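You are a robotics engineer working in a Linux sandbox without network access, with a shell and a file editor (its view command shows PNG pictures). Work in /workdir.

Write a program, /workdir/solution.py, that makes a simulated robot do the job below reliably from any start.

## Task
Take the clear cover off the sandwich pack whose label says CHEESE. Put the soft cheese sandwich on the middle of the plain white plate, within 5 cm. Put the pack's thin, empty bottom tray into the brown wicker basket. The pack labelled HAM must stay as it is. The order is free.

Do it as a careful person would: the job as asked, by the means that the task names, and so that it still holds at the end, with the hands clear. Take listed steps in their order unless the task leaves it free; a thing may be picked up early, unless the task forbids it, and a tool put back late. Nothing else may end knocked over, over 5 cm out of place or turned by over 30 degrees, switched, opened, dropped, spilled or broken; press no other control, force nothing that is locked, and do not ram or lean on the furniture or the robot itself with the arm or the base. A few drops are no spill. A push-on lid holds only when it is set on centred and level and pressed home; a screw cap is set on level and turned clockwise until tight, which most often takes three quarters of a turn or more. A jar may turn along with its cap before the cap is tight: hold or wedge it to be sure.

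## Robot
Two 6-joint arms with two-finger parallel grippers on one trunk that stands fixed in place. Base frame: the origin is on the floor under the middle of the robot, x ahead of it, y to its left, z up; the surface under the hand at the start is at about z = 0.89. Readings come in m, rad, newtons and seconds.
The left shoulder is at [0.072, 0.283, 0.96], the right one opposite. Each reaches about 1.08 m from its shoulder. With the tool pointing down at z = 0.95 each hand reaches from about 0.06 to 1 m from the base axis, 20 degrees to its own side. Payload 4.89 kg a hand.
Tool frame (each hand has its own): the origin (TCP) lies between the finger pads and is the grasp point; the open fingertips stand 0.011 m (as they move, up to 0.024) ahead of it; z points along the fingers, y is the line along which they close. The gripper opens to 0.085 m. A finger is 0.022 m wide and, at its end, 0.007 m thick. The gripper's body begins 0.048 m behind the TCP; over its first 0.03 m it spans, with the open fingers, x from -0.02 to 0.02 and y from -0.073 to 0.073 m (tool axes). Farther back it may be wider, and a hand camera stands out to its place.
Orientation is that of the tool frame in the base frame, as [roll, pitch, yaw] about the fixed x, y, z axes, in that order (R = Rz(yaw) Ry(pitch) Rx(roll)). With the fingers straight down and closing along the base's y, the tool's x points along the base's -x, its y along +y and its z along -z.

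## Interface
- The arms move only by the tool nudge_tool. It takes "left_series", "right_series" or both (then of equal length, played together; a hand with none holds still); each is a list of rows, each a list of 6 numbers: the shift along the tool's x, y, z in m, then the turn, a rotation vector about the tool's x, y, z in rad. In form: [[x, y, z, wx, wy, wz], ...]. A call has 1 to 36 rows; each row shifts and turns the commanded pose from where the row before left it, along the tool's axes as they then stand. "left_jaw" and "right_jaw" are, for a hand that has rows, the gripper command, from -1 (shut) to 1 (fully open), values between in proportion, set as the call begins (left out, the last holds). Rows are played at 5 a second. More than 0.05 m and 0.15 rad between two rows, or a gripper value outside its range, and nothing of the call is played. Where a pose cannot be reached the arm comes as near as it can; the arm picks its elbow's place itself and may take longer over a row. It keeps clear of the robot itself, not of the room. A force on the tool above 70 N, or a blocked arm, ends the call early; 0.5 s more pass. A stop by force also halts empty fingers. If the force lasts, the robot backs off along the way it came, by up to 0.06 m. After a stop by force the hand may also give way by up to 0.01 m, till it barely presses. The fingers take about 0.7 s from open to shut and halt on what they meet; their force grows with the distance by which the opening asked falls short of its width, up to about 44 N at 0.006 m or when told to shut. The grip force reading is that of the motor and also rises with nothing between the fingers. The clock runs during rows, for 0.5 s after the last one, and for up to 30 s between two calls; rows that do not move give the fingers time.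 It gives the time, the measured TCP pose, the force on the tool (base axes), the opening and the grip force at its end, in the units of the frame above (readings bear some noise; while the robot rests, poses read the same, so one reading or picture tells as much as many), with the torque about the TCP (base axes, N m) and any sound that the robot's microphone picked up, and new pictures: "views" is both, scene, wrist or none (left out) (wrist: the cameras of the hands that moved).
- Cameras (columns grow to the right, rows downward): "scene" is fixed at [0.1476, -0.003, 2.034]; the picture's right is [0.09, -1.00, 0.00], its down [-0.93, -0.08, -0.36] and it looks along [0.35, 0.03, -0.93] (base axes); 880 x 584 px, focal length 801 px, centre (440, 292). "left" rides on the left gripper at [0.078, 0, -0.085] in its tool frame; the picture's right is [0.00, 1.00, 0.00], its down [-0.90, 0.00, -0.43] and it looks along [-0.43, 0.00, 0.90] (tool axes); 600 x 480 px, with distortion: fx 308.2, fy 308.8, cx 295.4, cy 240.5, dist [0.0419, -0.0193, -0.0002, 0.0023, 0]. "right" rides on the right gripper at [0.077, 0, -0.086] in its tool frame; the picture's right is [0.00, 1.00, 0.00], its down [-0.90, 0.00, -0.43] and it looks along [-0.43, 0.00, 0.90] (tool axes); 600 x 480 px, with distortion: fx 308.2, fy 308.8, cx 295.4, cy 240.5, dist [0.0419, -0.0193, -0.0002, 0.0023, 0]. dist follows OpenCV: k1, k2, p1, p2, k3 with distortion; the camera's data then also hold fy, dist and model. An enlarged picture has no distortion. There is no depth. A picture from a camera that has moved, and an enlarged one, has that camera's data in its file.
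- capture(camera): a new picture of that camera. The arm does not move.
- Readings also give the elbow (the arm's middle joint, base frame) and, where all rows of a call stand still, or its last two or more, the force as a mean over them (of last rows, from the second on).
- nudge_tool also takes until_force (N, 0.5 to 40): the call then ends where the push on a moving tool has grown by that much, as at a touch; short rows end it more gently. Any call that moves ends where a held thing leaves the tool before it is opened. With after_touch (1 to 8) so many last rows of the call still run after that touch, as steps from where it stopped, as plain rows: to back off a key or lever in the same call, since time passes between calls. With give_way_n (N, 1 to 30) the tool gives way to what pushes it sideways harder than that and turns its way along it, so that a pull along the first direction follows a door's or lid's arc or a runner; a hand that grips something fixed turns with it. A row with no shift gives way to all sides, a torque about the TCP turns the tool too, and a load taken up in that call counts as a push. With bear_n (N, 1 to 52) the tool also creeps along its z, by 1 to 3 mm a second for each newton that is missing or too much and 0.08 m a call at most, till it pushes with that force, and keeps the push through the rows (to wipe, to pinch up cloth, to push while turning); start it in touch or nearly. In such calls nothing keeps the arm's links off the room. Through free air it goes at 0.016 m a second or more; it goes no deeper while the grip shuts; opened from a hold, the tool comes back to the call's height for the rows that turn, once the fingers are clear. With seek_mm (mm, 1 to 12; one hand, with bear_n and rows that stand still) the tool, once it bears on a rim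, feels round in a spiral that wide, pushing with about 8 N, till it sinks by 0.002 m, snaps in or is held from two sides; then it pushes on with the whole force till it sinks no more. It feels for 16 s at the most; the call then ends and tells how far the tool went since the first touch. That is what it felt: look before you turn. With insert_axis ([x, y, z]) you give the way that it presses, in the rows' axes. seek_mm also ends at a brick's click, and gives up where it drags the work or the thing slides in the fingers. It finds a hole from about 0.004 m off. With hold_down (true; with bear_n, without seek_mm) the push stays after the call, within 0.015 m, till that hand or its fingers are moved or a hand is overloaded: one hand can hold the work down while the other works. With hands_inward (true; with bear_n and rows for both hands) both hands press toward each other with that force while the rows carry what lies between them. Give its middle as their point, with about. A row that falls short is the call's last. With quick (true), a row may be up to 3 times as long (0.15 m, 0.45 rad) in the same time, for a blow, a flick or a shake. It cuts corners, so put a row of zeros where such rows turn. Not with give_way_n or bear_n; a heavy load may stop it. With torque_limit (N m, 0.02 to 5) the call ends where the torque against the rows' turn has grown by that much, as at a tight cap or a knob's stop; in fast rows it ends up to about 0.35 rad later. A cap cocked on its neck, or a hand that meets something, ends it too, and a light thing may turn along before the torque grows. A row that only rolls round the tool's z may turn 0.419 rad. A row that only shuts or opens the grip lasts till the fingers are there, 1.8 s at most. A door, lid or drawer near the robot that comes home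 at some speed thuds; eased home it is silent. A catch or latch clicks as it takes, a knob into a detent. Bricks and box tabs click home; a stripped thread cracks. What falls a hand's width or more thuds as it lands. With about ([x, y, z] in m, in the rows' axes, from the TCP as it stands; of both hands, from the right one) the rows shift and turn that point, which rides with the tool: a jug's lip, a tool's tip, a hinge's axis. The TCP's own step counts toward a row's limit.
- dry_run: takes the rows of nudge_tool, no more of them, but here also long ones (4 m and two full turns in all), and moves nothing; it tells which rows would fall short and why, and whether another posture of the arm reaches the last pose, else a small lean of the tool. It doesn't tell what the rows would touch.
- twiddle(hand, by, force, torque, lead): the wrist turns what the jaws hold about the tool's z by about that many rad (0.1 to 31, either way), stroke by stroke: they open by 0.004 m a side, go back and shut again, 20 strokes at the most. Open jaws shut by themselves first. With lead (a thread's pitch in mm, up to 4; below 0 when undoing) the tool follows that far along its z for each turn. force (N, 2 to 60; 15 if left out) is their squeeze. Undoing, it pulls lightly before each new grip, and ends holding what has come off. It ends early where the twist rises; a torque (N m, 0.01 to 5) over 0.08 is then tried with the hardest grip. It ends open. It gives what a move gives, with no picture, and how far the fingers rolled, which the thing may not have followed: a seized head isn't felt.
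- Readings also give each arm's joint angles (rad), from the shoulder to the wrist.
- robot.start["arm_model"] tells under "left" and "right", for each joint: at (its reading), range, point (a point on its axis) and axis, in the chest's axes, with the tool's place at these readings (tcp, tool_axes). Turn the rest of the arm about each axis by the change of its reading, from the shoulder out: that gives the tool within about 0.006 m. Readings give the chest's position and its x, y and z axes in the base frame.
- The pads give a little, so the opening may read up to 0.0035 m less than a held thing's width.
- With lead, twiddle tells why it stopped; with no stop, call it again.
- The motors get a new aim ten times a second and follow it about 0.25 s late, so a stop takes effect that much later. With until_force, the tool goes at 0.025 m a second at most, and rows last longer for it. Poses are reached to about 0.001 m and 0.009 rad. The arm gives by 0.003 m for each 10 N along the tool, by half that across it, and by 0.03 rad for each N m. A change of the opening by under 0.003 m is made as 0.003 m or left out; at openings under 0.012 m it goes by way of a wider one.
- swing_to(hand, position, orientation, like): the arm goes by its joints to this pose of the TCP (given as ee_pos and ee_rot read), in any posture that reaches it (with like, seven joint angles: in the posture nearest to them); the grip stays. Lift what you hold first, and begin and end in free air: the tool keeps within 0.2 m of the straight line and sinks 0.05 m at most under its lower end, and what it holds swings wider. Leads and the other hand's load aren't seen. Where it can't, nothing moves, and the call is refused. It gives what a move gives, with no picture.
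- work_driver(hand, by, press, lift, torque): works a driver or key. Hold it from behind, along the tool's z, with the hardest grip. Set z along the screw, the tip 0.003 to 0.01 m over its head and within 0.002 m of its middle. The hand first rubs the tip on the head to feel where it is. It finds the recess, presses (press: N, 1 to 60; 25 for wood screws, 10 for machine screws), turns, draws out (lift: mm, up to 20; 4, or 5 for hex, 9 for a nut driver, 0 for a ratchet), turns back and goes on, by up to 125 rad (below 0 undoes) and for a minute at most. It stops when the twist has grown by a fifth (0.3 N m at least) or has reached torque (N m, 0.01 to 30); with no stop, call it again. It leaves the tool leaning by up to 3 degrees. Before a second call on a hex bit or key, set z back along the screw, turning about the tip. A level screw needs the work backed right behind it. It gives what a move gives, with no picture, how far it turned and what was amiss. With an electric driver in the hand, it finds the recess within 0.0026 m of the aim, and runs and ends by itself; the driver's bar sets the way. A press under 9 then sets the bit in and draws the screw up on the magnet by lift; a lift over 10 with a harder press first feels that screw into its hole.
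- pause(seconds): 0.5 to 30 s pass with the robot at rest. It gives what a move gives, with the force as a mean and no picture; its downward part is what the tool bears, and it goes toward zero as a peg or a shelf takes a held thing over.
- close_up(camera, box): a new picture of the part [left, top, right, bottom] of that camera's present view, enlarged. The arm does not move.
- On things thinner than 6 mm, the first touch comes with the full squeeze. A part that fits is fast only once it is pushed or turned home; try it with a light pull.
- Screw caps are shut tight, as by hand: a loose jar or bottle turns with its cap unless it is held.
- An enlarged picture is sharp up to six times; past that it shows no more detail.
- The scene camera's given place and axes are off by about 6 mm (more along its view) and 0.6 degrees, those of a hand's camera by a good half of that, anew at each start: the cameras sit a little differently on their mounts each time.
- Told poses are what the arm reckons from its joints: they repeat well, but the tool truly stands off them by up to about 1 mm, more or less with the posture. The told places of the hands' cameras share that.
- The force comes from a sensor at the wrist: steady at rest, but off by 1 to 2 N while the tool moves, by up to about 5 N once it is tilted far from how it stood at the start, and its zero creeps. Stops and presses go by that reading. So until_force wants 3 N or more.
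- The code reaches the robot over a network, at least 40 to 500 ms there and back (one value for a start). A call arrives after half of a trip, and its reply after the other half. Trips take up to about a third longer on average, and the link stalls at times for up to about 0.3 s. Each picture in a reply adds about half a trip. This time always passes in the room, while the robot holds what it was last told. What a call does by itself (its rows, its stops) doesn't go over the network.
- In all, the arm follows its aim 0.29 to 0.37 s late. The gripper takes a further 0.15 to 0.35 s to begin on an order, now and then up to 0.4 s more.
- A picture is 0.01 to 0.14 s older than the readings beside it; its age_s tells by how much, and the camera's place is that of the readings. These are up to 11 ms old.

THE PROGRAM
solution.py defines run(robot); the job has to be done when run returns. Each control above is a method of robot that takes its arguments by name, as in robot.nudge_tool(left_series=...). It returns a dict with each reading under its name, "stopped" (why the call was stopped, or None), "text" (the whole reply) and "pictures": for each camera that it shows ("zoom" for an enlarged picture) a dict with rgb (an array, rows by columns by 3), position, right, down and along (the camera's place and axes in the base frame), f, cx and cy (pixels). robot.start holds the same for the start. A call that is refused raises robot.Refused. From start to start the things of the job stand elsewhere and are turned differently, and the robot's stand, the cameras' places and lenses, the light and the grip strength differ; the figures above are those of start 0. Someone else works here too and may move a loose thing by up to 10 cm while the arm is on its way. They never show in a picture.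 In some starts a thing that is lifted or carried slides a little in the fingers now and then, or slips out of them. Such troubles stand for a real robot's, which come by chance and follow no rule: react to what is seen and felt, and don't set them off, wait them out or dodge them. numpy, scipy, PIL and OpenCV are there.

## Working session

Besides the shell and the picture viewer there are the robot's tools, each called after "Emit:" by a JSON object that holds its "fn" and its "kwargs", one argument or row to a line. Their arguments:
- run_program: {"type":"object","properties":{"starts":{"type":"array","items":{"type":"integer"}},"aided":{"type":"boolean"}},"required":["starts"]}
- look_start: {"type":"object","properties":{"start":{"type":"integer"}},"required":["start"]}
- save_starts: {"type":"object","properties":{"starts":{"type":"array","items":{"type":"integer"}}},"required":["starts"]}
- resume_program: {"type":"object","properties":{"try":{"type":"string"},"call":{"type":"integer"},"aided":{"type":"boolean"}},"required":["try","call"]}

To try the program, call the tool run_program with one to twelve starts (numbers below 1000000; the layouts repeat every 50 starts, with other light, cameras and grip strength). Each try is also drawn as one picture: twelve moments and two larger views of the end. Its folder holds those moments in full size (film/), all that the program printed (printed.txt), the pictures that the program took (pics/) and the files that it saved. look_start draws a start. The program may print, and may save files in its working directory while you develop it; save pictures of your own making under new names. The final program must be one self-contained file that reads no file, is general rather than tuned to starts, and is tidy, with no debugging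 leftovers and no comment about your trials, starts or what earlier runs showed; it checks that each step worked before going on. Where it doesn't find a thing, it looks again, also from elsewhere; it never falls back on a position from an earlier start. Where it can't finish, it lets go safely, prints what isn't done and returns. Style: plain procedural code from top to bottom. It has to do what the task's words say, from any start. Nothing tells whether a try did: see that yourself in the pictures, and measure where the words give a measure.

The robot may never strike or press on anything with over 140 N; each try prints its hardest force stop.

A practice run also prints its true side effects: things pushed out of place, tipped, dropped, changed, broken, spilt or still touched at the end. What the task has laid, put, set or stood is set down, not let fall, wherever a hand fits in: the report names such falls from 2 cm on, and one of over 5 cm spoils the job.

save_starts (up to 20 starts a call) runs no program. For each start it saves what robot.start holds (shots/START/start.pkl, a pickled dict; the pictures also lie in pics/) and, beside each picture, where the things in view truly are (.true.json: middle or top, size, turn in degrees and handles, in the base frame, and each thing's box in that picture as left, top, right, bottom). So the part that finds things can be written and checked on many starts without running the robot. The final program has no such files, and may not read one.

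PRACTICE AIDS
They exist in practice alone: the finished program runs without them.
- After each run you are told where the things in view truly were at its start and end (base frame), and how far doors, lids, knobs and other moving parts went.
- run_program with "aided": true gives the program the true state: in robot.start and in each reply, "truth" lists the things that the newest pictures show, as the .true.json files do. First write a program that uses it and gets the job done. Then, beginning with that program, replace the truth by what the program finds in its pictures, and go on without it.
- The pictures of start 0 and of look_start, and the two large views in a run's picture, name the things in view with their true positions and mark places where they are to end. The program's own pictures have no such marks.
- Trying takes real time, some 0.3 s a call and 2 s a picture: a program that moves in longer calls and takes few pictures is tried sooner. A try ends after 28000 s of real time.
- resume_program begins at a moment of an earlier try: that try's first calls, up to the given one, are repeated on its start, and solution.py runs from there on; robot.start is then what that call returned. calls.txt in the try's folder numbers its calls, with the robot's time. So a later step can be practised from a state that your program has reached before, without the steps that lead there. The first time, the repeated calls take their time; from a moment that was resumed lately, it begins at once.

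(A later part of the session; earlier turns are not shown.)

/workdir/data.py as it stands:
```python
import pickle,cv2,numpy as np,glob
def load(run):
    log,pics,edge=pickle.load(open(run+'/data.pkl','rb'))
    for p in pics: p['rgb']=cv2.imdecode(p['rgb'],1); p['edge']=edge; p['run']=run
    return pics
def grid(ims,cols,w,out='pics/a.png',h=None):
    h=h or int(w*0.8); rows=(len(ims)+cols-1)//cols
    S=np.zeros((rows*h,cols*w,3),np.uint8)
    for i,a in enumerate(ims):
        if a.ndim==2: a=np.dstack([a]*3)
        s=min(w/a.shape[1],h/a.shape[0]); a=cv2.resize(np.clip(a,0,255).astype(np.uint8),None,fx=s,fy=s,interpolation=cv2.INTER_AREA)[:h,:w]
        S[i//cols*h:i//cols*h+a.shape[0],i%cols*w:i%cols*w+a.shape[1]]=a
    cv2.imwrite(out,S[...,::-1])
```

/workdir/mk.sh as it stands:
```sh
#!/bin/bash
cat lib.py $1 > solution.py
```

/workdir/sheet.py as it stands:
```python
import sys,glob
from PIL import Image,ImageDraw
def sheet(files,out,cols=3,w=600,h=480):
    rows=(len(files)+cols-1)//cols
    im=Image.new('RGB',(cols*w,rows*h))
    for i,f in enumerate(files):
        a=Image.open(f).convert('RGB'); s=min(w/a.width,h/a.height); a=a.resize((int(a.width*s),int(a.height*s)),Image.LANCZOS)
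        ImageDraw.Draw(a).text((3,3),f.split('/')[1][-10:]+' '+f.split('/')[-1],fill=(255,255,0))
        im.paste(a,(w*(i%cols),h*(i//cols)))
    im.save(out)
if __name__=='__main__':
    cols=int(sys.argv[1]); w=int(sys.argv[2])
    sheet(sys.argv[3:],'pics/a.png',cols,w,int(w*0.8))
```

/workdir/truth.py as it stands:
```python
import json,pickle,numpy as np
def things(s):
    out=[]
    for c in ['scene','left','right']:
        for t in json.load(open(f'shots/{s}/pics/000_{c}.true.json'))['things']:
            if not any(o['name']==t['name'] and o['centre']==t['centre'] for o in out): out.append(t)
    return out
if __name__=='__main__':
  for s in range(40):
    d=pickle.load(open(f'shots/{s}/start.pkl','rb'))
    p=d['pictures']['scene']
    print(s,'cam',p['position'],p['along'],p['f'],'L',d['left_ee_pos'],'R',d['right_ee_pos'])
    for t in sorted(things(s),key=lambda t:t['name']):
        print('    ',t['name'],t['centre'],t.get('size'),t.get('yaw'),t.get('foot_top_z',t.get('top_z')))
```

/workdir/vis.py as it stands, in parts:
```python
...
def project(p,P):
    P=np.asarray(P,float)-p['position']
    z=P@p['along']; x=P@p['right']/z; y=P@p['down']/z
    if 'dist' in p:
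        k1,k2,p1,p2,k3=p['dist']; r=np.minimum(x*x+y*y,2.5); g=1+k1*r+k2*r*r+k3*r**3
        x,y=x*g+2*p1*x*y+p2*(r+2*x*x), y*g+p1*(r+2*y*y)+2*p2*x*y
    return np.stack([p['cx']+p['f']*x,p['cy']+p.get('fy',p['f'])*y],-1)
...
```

```bash
cd /workdir; python -c "
from truth import *
import pickle
for s in range(40):
    d=pickle.load(open(f'shots/{s}/start.pkl','rb'))
    T=things(s)
    def g(n): return [(t['centre'][:2],t.get('yaw')) for t in T if t['name']==n]
    print(s,'L',d['left_ee_pos'],'R',d['right_ee_pos'],'pack',g('sandwich pack'),'pl',g('side plate'),'b',g('wicker basket'))
print(set(t['name'] for s in range(40) for t in things(s)))
"; python sheet.py 4 440 shots/{0,1,2,3,4,5,6,7,8,9,10,11}/pics/000_scene.png
```

```text
0 L [0.4605, 0.3198, 1.2094] R [0.3697, -0.1188, 1.3025] pack [([0.57, -0.05], -90.0)] pl [([0.449, 0.275], 121.0)] b [([0.713, -0.303], -23.0)]
1 L [0.4938, 0.2658, 1.2409] R [0.5189, -0.2117, 1.2041] pack [([0.57, -0.05], -90.0)] pl [([0.633, 0.18], 81.0)] b [([0.763, -0.301], -117.0)]
2 L [0.5014, 0.2503, 1.2387] R [0.4447, -0.1658, 1.2092] pack [([0.62, -0.1], -90.0)] pl [([0.604, 0.155], 3.0)] b [([0.765, -0.407], 22.0)]
3 L [0.4984, 0.2556, 1.2216] R [0.3675, -0.1227, 1.2806] pack [([0.62, -0.05], -90.0)] pl [([0.601, 0.15], -100.0)] b [([0.617, -0.365], 55.0)]
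4 L [0.4875, 0.3575, 1.2394] R [0.4595, -0.1164, 1.2216] pack [([0.67, -0.05], -90.0)] pl [([0.56, 0.4], -121.0)] b [([0.781, -0.329], 168.0)]
5 L [0.351, 0.1661, 1.2872] R [0.4392, -0.1801, 1.2413] pack [([0.67, -0.1], -90.0)] pl [([0.694, 0.113], -29.0)] b [([0.687, -0.413], -159.0)]
6 L [0.4528, 0.1411, 1.2278] R [0.3615, -0.1408, 1.277] pack [([0.67, -0.15], -90.0)] pl [([0.836, 0.131], 93.0)] b [([0.743, -0.501], -92.0)]
7 L [0.494, 0.2641, 1.2477] R [0.3625, -0.1375, 1.2729] pack [([0.57, -0.1], -90.0)] pl [([0.65, 0.072], 83.0)] b [([0.66, -0.319], 48.0)]
8 L [0.3661, 0.1288, 1.2534] R [0.5019, -0.2492, 1.2286] pack [([0.62, -0.15], -90.0)] pl [([0.578, 0.04], 36.0)] b [([0.794, -0.47], -23.0)]
9 L [0.4435, 0.1683, 1.2349] R [0.426, -0.2079, 1.2471] pack [([0.62, -0.15], -90.0)] pl [([0.723, 0.174], 169.0)] b [([0.799, -0.409], 56.0)]
10 L [0.3669, 0.1264, 1.2913] R [0.3638, -0.136, 1.2583] pack [([0.62, -0.15], -90.0)] pl [([0.72, 0.157], -68.0)] b [([0.737, -0.435], 65.0)]
11 L [0.4666, 0.3104, 1.2551] R [0.4638, -0.1014, 1.2004] pack [([0.62, -0.05], -90.0)] pl [([0.678, 0.267], 170.0)] b [([0.827, -0.32], 76.0)]
12 L [0.3499, 0.1668, 1.2926] R [0.4061, -0.2454, 1.2979] pack [([0.57, -0.15], -90.0)] pl [([0.486, 0.082], -166.0)] b [([0.659, -0.364], 118.0)]
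13 L [0.3662, 0.128, 1.2755] R [0.4953, -0.2624, 1.231] pack [([0.62, -0.15], -90.0)] pl [([0.813, 0.1], -11.0)] b [([0.852, -0.431], 97.0)]
14 L [0.432, 0.1961, 1.2337] R [0.38, -0.0781, 1.2475] pack [([0.62, -0.1], -90.0)] pl [([0.542, 0.393], -4.0)] b [([0.726, -0.341], 124.0)]
15 L [0.443, 0.1678, 1.2349] R [0.3622, -0.1388, 1.2691] pack [([0.62, -0.1], -90.0)] pl [([0.755, 0.093], -106.0)] b [([0.775, -0.369], -67.0)]
16 L [0.351, 0.1655, 1.2947] R [0.4496, -0.1524, 1.2422] pack [([0.62, -0.05], -90.0)] pl [([0.521, 0.247], -54.0)] b [([0.763, -0.271], 22.0)]
17 L [0.4314, 0.197, 1.274] R [0.5154, -0.2197, 1.2223] pack [([0.62, -0.1], -90.0)] pl [([0.748, 0.112], 138.0)] b [([0.645, -0.317], 30.0)]
18 L [0.4191, 0.2226, 1.287] R [0.3517, -0.164, 1.2925] pack [([0.67, -0.1], -90.0)] pl [([0.737, 0.156], 153.0)] b [([0.943, -0.362], 125.0)]
19 L [0.4534, 0.14, 1.2327] R [0.3425, -0.1826, 1.2936] pack [([0.62, -0.15], -90.0)] pl [([0.563, 0.04], -19.0)] b [([0.823, -0.414], 133.0)]
20 L [0.3695, 0.1177, 1.2782] R [0.4045, -0.247, 1.2769] pack [([0.57, -0.15], -90.0)] pl [([0.743, 0.15], 104.0)] b [([0.637, -0.483], -86.0)]
21 L [0.362, 0.1398, 1.2856] R [0.4528, -0.1422, 1.2116] pack [([0.67, -0.1], -90.0)] pl [([0.677, 0.187], -70.0)] b [([0.647, -0.387], -113.0)]
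22 L [0.4349, 0.1892, 1.262] R [0.3732, -0.1049, 1.3033] pack [([0.62, -0.1], -90.0)] pl [([0.487, 0.173], -86.0)] b [([0.864, -0.341], -178.0)]
23 L [0.4782, 0.2933, 1.2591] R [0.4529, -0.1411, 1.2061] pack [([0.57, -0.05], -90.0)] pl [([0.493, 0.353], -76.0)] b [([0.784, -0.263], -113.0)]
24 L [0.4925, 0.2675, 1.237] R [0.4498, -0.1501, 1.2065] pack [([0.62, -0.1], -90.0)] pl [([0.672, 0.093], -129.0)] b [([0.911, -0.37], -61.0)]
25 L [0.3659, 0.1289, 1.2879] R [0.5212, -0.2056, 1.2045] pack [([0.67, -0.1], -90.0)] pl [([0.689, 0.154], -14.0)] b [([0.861, -0.413], -106.0)]
26 L [0.4813, 0.2865, 1.2178] R [0.3548, -0.1583, 1.3064] pack [([0.67, -0.05], -90.0)] pl [([0.784, 0.159], -114.0)] b [([0.712, -0.328], -8.0)]
27 L [0.553, 0.3931, 1.2015] R [0.3746, -0.1015, 1.2947] pack [([0.57, -0.05], -90.0), ([0.71, 0.535], -96.0)] pl [([0.584, 0.24], 132.0)] b [([0.685, -0.271], 128.0)]
28 L [0.5283, 0.1877, 1.1999] R [0.359, -0.1479, 1.2779] pack [([0.62, -0.1], -90.0)] pl [([0.636, 0.173], 121.0)] b [([0.808, -0.44], 9.0)]
29 L [0.4837, 0.2837, 1.2223] R [0.3661, -0.1287, 1.2926] pack [([0.62, -0.05], -90.0)] pl [([0.565, 0.175], 168.0)] b [([0.875, -0.262], -15.0)]
30 L [0.3603, 0.1431, 1.2961] R [0.5015, -0.2507, 1.2213] pack [([0.62, -0.1], -90.0)] pl [([0.673, 0.198], -142.0)] b [([0.671, -0.377], -178.0)]
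31 L [0.3406, 0.1857, 1.3072] R [0.3769, -0.0921, 1.2616] pack [([0.67, -0.05], -90.0)] pl [([0.672, 0.199], -78.0)] b [([0.695, -0.37], -144.0)]
32 L [0.3632, 0.136, 1.2969] R [0.3632, -0.1359, 1.2949] pack [([0.57, -0.1], -90.0)] pl [([0.474, 0.114], -36.0)] b [([0.615, -0.445], 157.0)]
33 L [0.4416, 0.3454, 1.2758] R [0.3709, -0.1125, 1.2765] pack [([0.62, -0.05], -90.0)] pl [([0.525, 0.462], 165.0)] b [([0.651, -0.307], 12.0)]
34 L [0.4332, 0.1936, 1.2521] R [0.4569, -0.127, 1.2303] pack [([0.62, -0.05], -90.0)] pl [([0.728, 0.177], -58.0)] b [([0.714, -0.313], 74.0)]
35 L [0.5059, 0.2408, 1.2202] R [0.3662, -0.1281, 1.2982] pack [([0.62, -0.1], -90.0)] pl [([0.646, 0.166], 8.0)] b [([0.727, -0.344], 11.0)]
36 L [0.5002, 0.2541, 1.2338] R [0.3793, -0.0821, 1.2272] pack [([0.57, -0.05], -90.0)] pl [([0.586, 0.227], 12.0)] b [([0.745, -0.316], 54.0)]
37 L [0.4029, 0.2505, 1.296] R [0.3713, -0.1129, 1.2948] pack [([0.67, -0.1], -90.0)] pl [([0.564, 0.346], 68.0)] b [([0.781, -0.442], -3.0)]
38 L [0.3476, 0.1707, 1.3075] R [0.4254, -0.2092, 1.2631] pack [([0.67, -0.15], -90.0)] pl [([0.762, 0.098], 172.0)] b [([0.869, -0.378], 150.0)]
39 L [0.5111, 0.2309, 1.2168] R [0.3653, -0.1281, 1.2983] pack [([0.67, -0.1], -90.0)] pl [([0.559, 0.264], -33.0)] b [([0.678, -0.399], 22.0)]
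{'cheese sandwich', 'side plate', 'sandwich pack cover', 'tumbler', 'still water bottle', 'mug', 'wicker basket', 'sandwich pack', 'ham sandwich'}
```

View /workdir/pics/a.png

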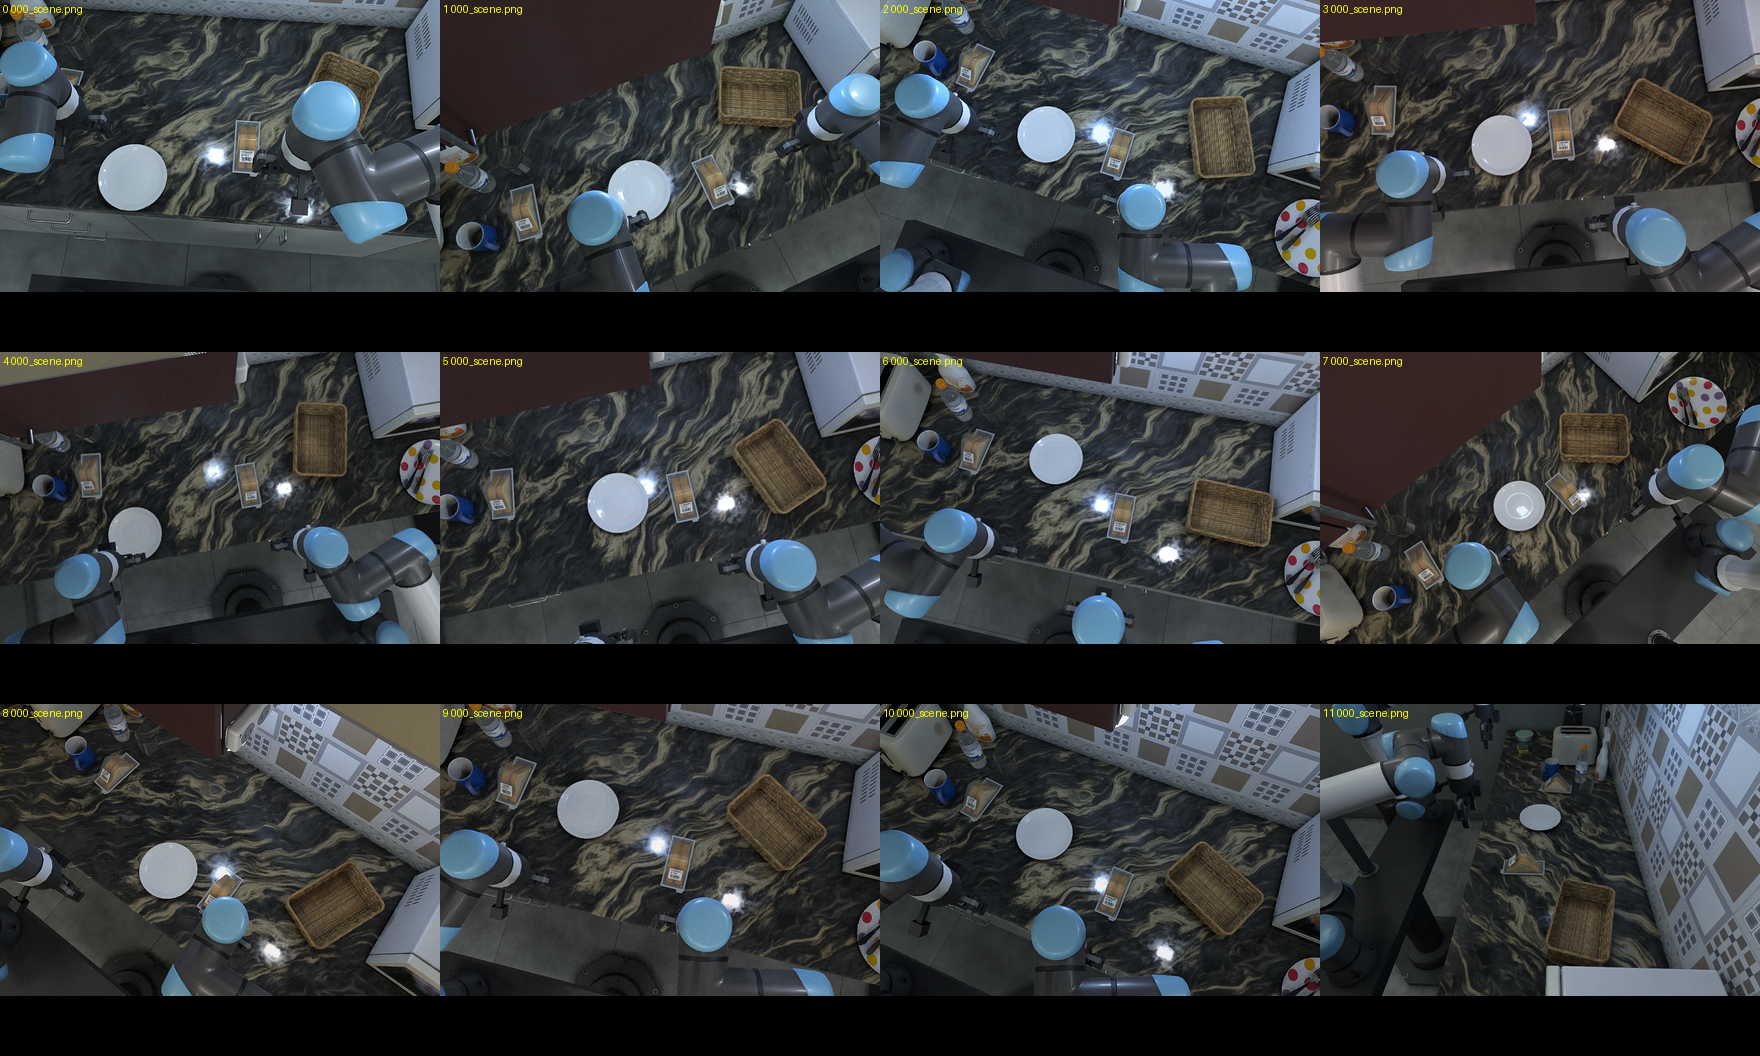

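```bash
cd /workdir; python -c "
from data import *
P=load('runs/010_start0')
ims=[]
for p in P:
    a=p['rgb'].copy(); cv2.putText(a,str(p['tag'])+' '+p['cam'],(5,25),0,0.9,(255,255,0),2); ims.append(a)
print(len(ims)); print({k:v for k,v in P[5].items() if k not in('rgb','K')})
grid(ims[3:],5,400)
"
```

```text
26
{'position': array([ 0.1476, -0.003 ,  2.034 ]), 'right': array([ 0.0886, -0.9961,  0.    ]), 'down': array([-0.9311, -0.0828, -0.3552]), 'along': array([ 0.3538,  0.0315, -0.9348]), 'f': 800.7, 'cx': 440.0, 'cy': 292.0, 'age_s': 0.103, 'cam': 'scene', 'tag': 'edge', 'gap': None, 'edge': np.float64(0.33999999999999997), 'run': 'runs/010_start0'}
```

View /workdir/pics/a.png

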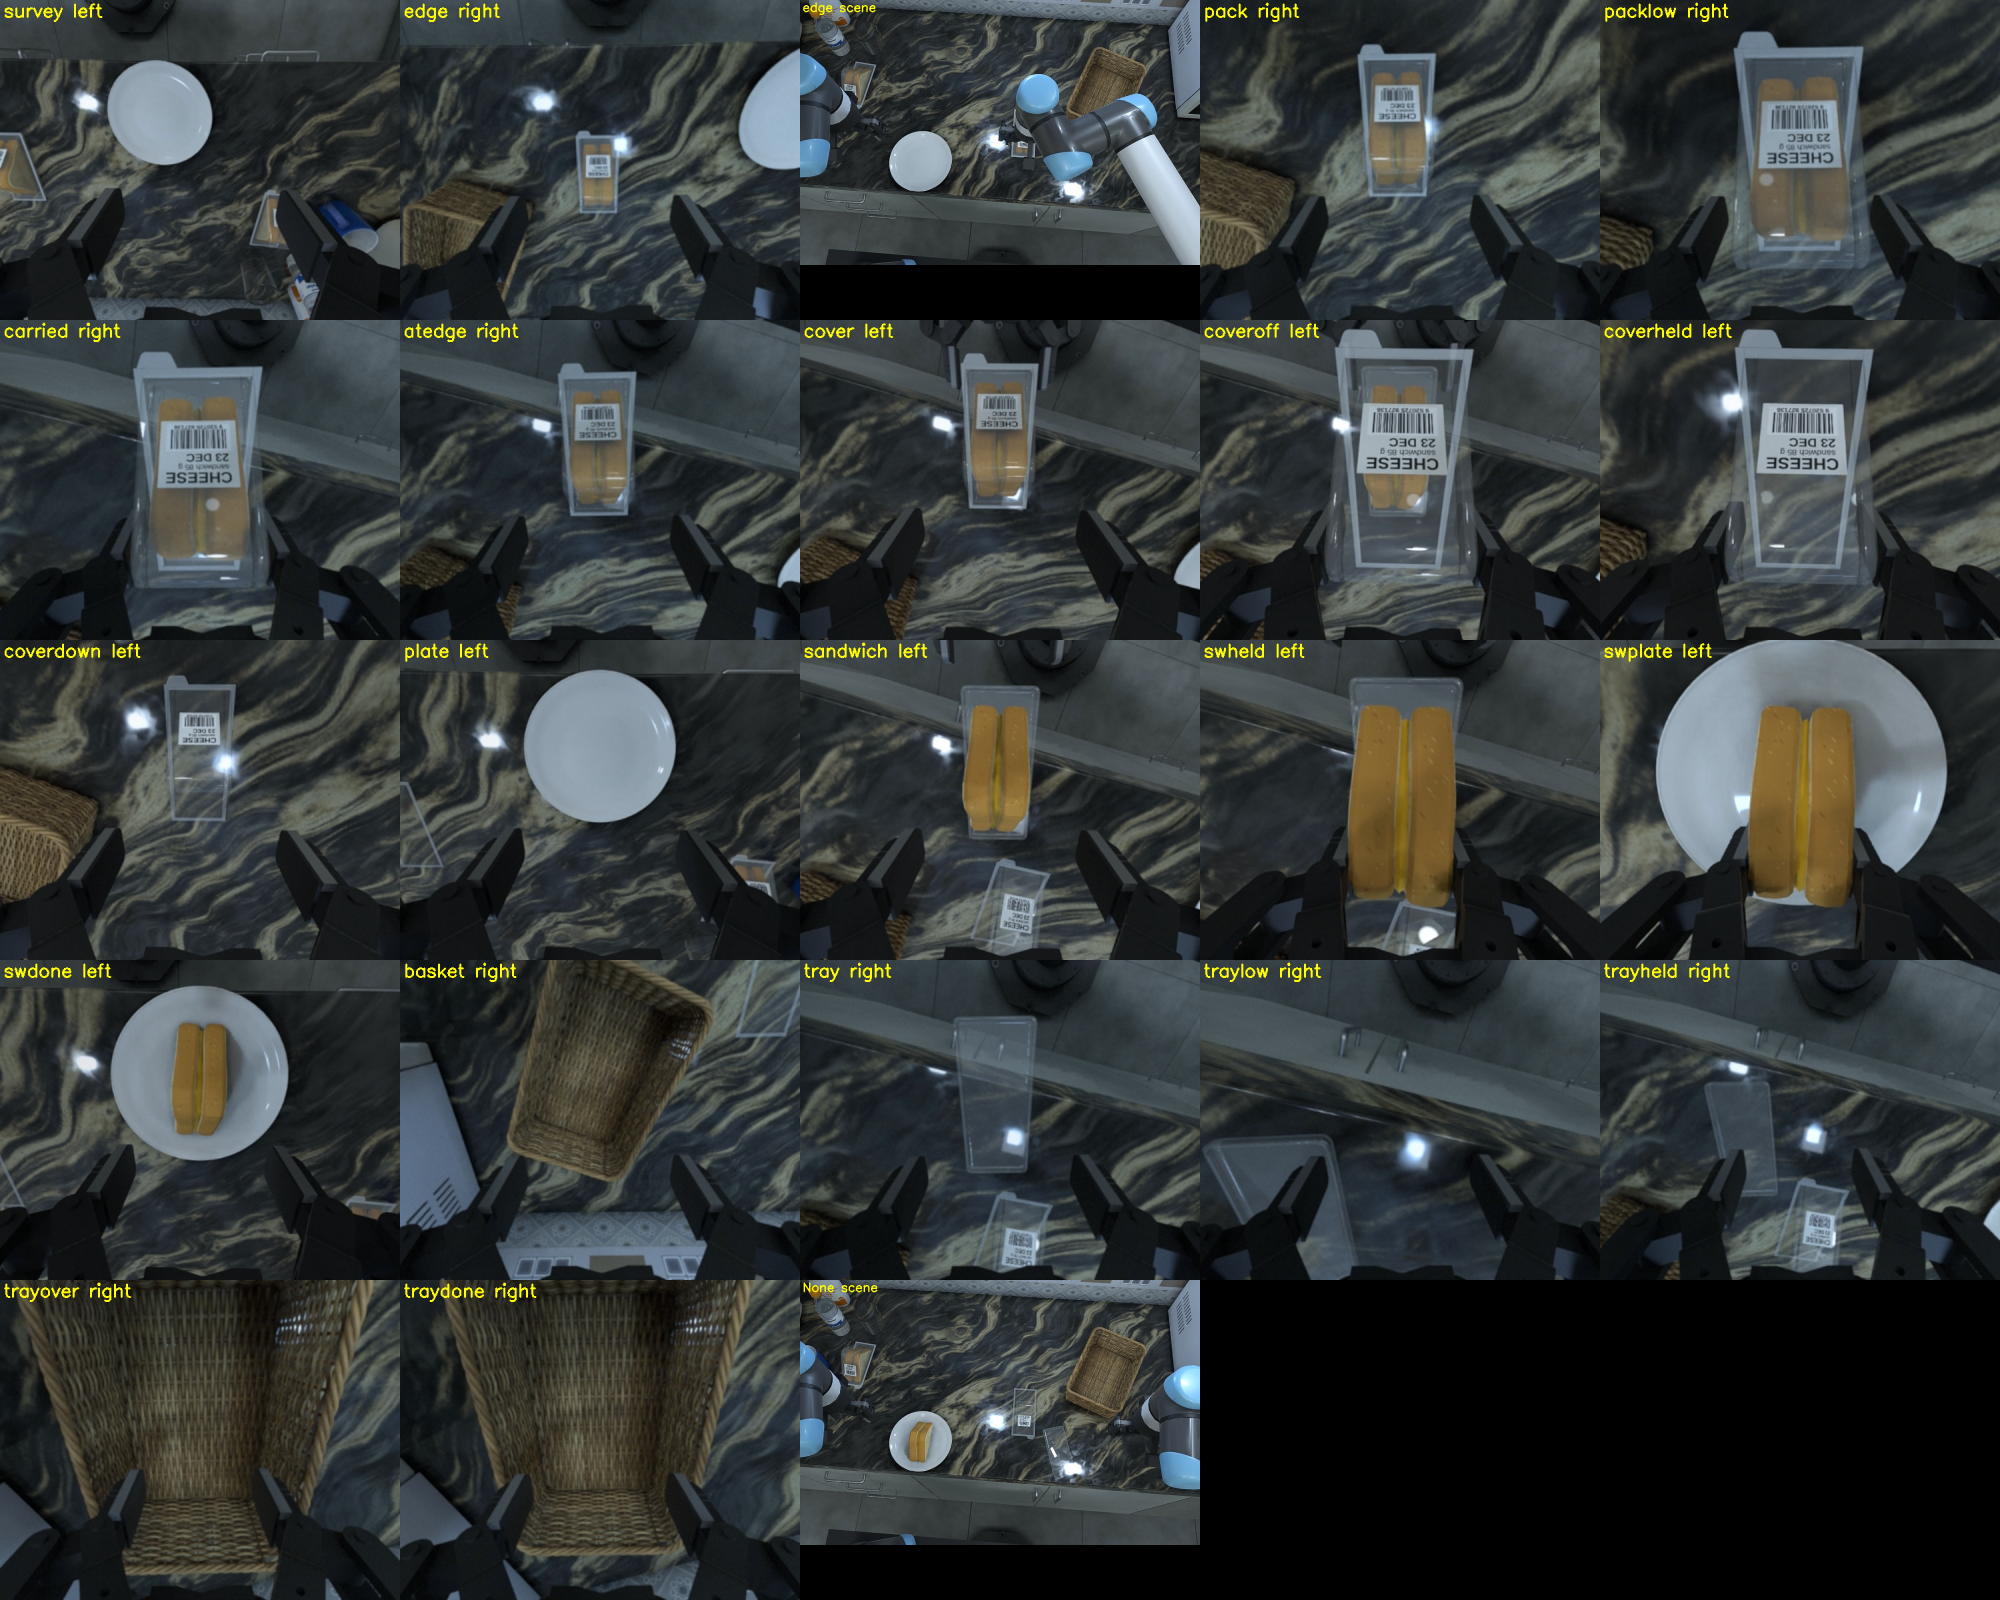

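```bash
cd /workdir; python sheet.py 8 250 $(for s in $(seq 0 23); do echo shots/$s/pics/000_right.png shots/$s/pics/000_left.png; done)
cat > col.py <<'E'
from truth import *; from vis import *
for s in range(40):
    d=pickle.load(open(f'shots/{s}/start.pkl','rb')); T=things(s)
    out=[]
    for c in ('scene','left','right'):
        p=d['pictures'][c]; im=cv2.GaussianBlur(p['rgb'].astype(np.float32),(0,0),1.5)
        def at(P):
            uv=project(p,np.array(P)); 
            if not(5<uv[0]<im.shape[1]-5 and 5<uv[1]<(290 if c!='scene' else 580)): return None
            return im[int(uv[1])-2:int(uv[1])+3,int(uv[0])-2:int(uv[0])+3].reshape(-1,3).mean(0).round().astype(int).tolist()
        g=lambda n:[t for t in T if t['name']==n][0]['centre']
        med=np.median(im[:290].reshape(-1,3),0).round().astype(int).tolist()
        if c!='scene': out.append((c[0],med,at(g('side plate')) if c=='left' else at(np.add(g('wicker basket'),[0,0,0.04]))))
        else: out.append((c[0],med,at(g('side plate'))))
    if s<20: print(s,*out)
E
python col.py
```

```text
0 ('s', [62, 67, 66], [165, 182, 195]) ('l', [57, 62, 62], [170, 188, 204]) ('r', [55, 63, 65], None)
1 ('s', [48, 41, 43], [181, 202, 221]) ('l', [50, 56, 59], [193, 219, 245]) ('r', [51, 57, 57], None)
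2 ('s', [71, 77, 78], [176, 202, 230]) ('l', [51, 53, 52], [189, 204, 223]) ('r', [47, 50, 49], None)
3 ('s', [56, 48, 46], [174, 176, 187]) ('l', [72, 71, 70], [216, 224, 250]) ('r', [65, 64, 62], None)
4 ('s', [49, 47, 45], [141, 149, 157]) ('l', [63, 68, 71], [163, 177, 193]) ('r', [80, 82, 80], None)
5 ('s', [49, 50, 51], [170, 186, 209]) ('l', [79, 75, 69], None) ('r', [47, 52, 53], None)
6 ('s', [71, 73, 72], [156, 173, 197]) ('l', [61, 63, 62], None) ('r', [70, 74, 74], None)
7 ('s', [54, 37, 36], [214, 226, 237]) ('l', [57, 54, 49], [204, 204, 204]) ('r', [69, 70, 64], None)
8 ('s', [60, 59, 55], [162, 169, 176]) ('l', [69, 71, 67], [195, 209, 227]) ('r', [55, 54, 50], None)
9 ('s', [60, 58, 51], [150, 157, 168]) ('l', [57, 59, 57], None) ('r', [55, 59, 59], None)
10 ('s', [67, 70, 68], [138, 151, 166]) ('l', [68, 71, 70], None) ('r', [62, 65, 63], None)
11 ('s', [55, 63, 63], [123, 136, 148]) ('l', [62, 66, 63], [188, 206, 223]) ('r', [52, 54, 52], None)
12 ('s', [51, 54, 54], [138, 153, 168]) ('l', [71, 70, 65], [243, 245, 249]) ('r', [62, 65, 63], None)
13 ('s', [43, 37, 37], [135, 154, 171]) ('l', [77, 82, 78], None) ('r', [56, 57, 54], None)
14 ('s', [44, 40, 42], [147, 163, 179]) ('l', [50, 53, 53], [135, 143, 151]) ('r', [64, 70, 72], None)
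15 ('s', [64, 65, 66], [196, 211, 237]) ('l', [68, 71, 72], None) ('r', [67, 70, 70], None)
16 ('s', [54, 56, 53], [138, 150, 161]) ('l', [75, 77, 74], [203, 217, 234]) ('r', [66, 71, 70], None)
17 ('s', [52, 49, 47], [203, 221, 232]) ('l', [79, 73, 68], None) ('r', [58, 58, 54], [105, 87, 62])
18 ('s', [68, 65, 59], [163, 174, 186]) ('l', [59, 61, 59], None) ('r', [70, 75, 73], None)
19 ('s', [70, 80, 84], [181, 198, 215]) ('l', [68, 71, 70], [199, 209, 219]) ('r', [72, 77, 79], None)
```

View /workdir/pics/a.png

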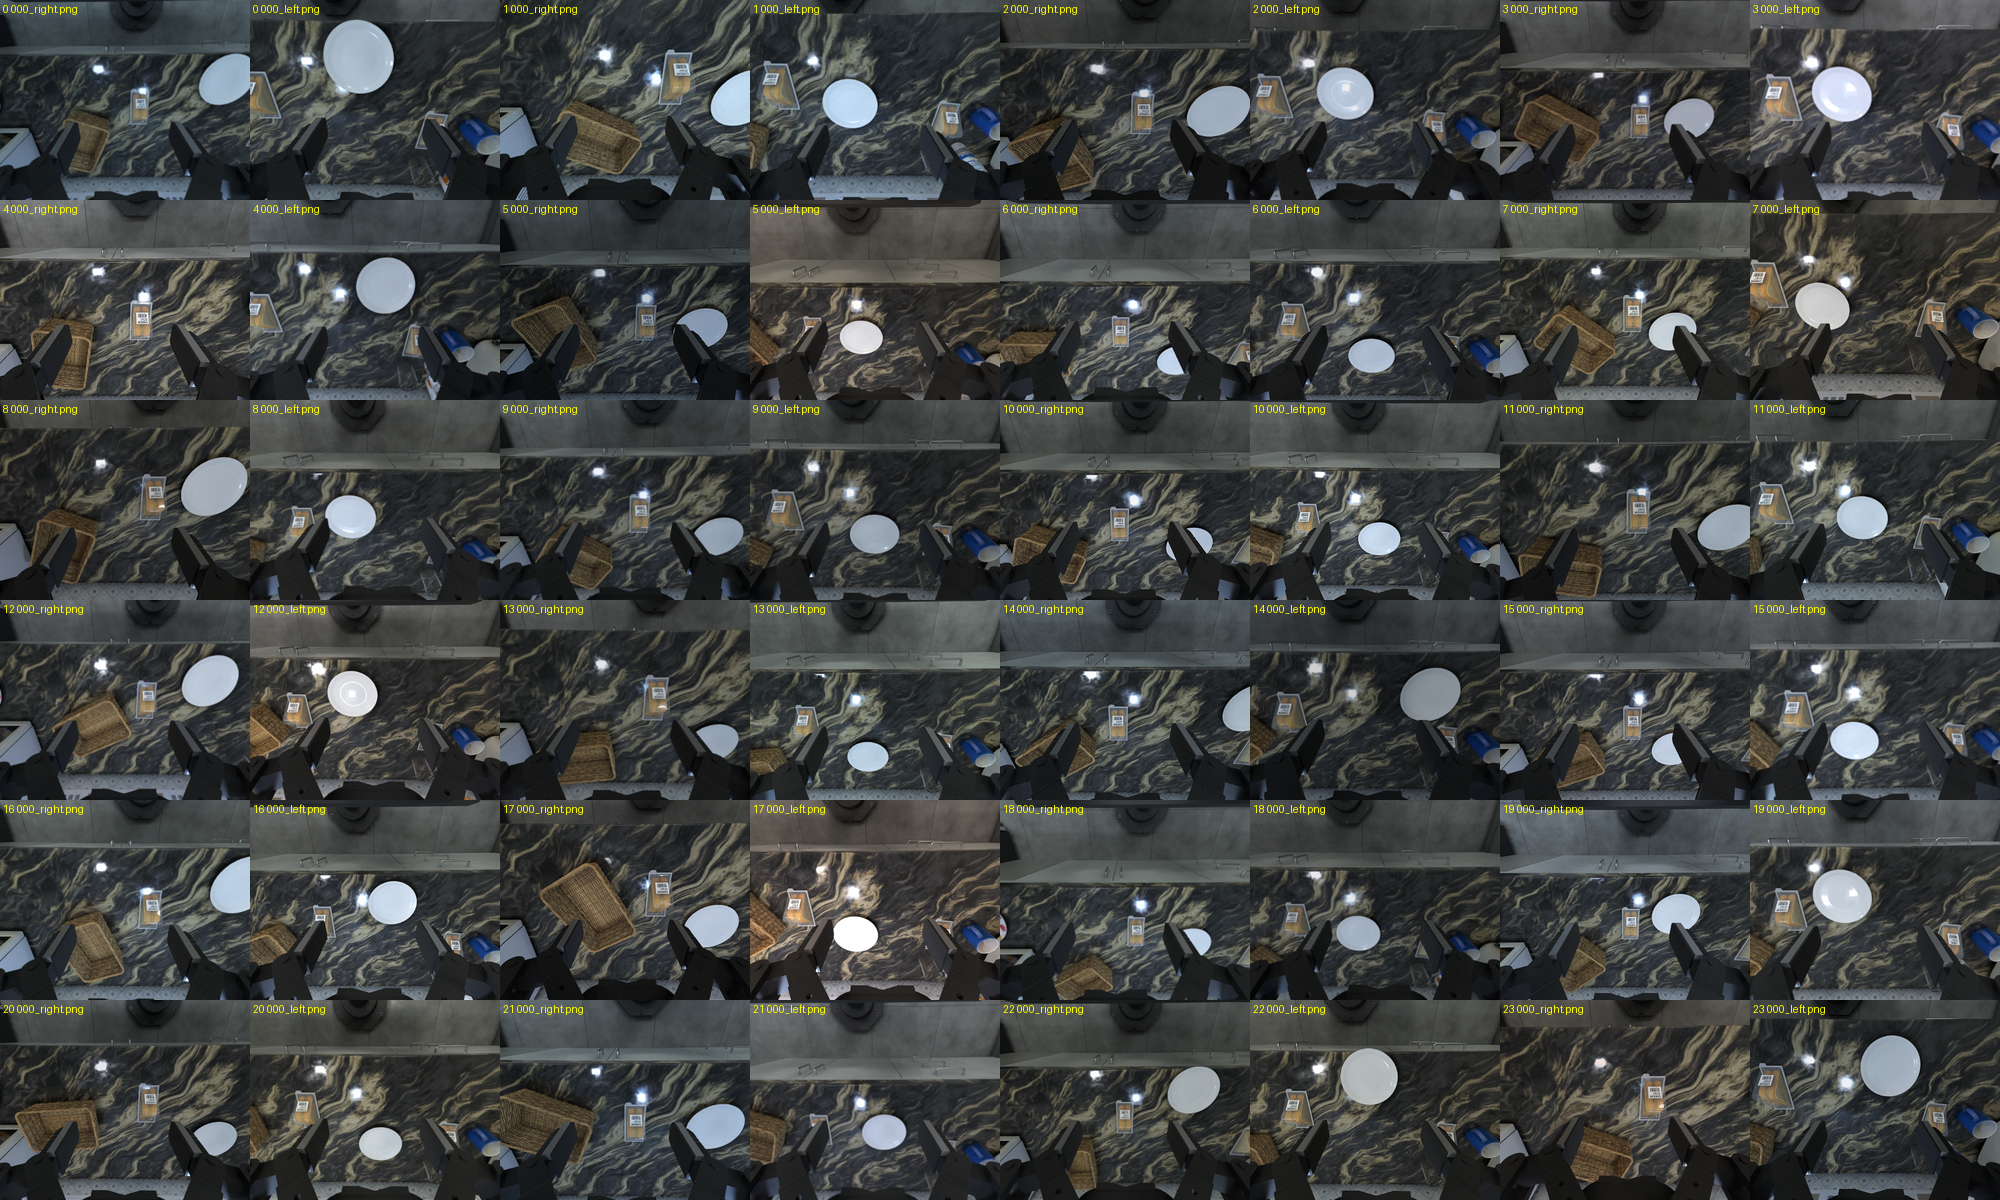

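```bash
cd /workdir; ./mk.sh e6.py; df -h . | tail -1
```

```text
/dev/vda        252G  2.0G   80G   3% /
```

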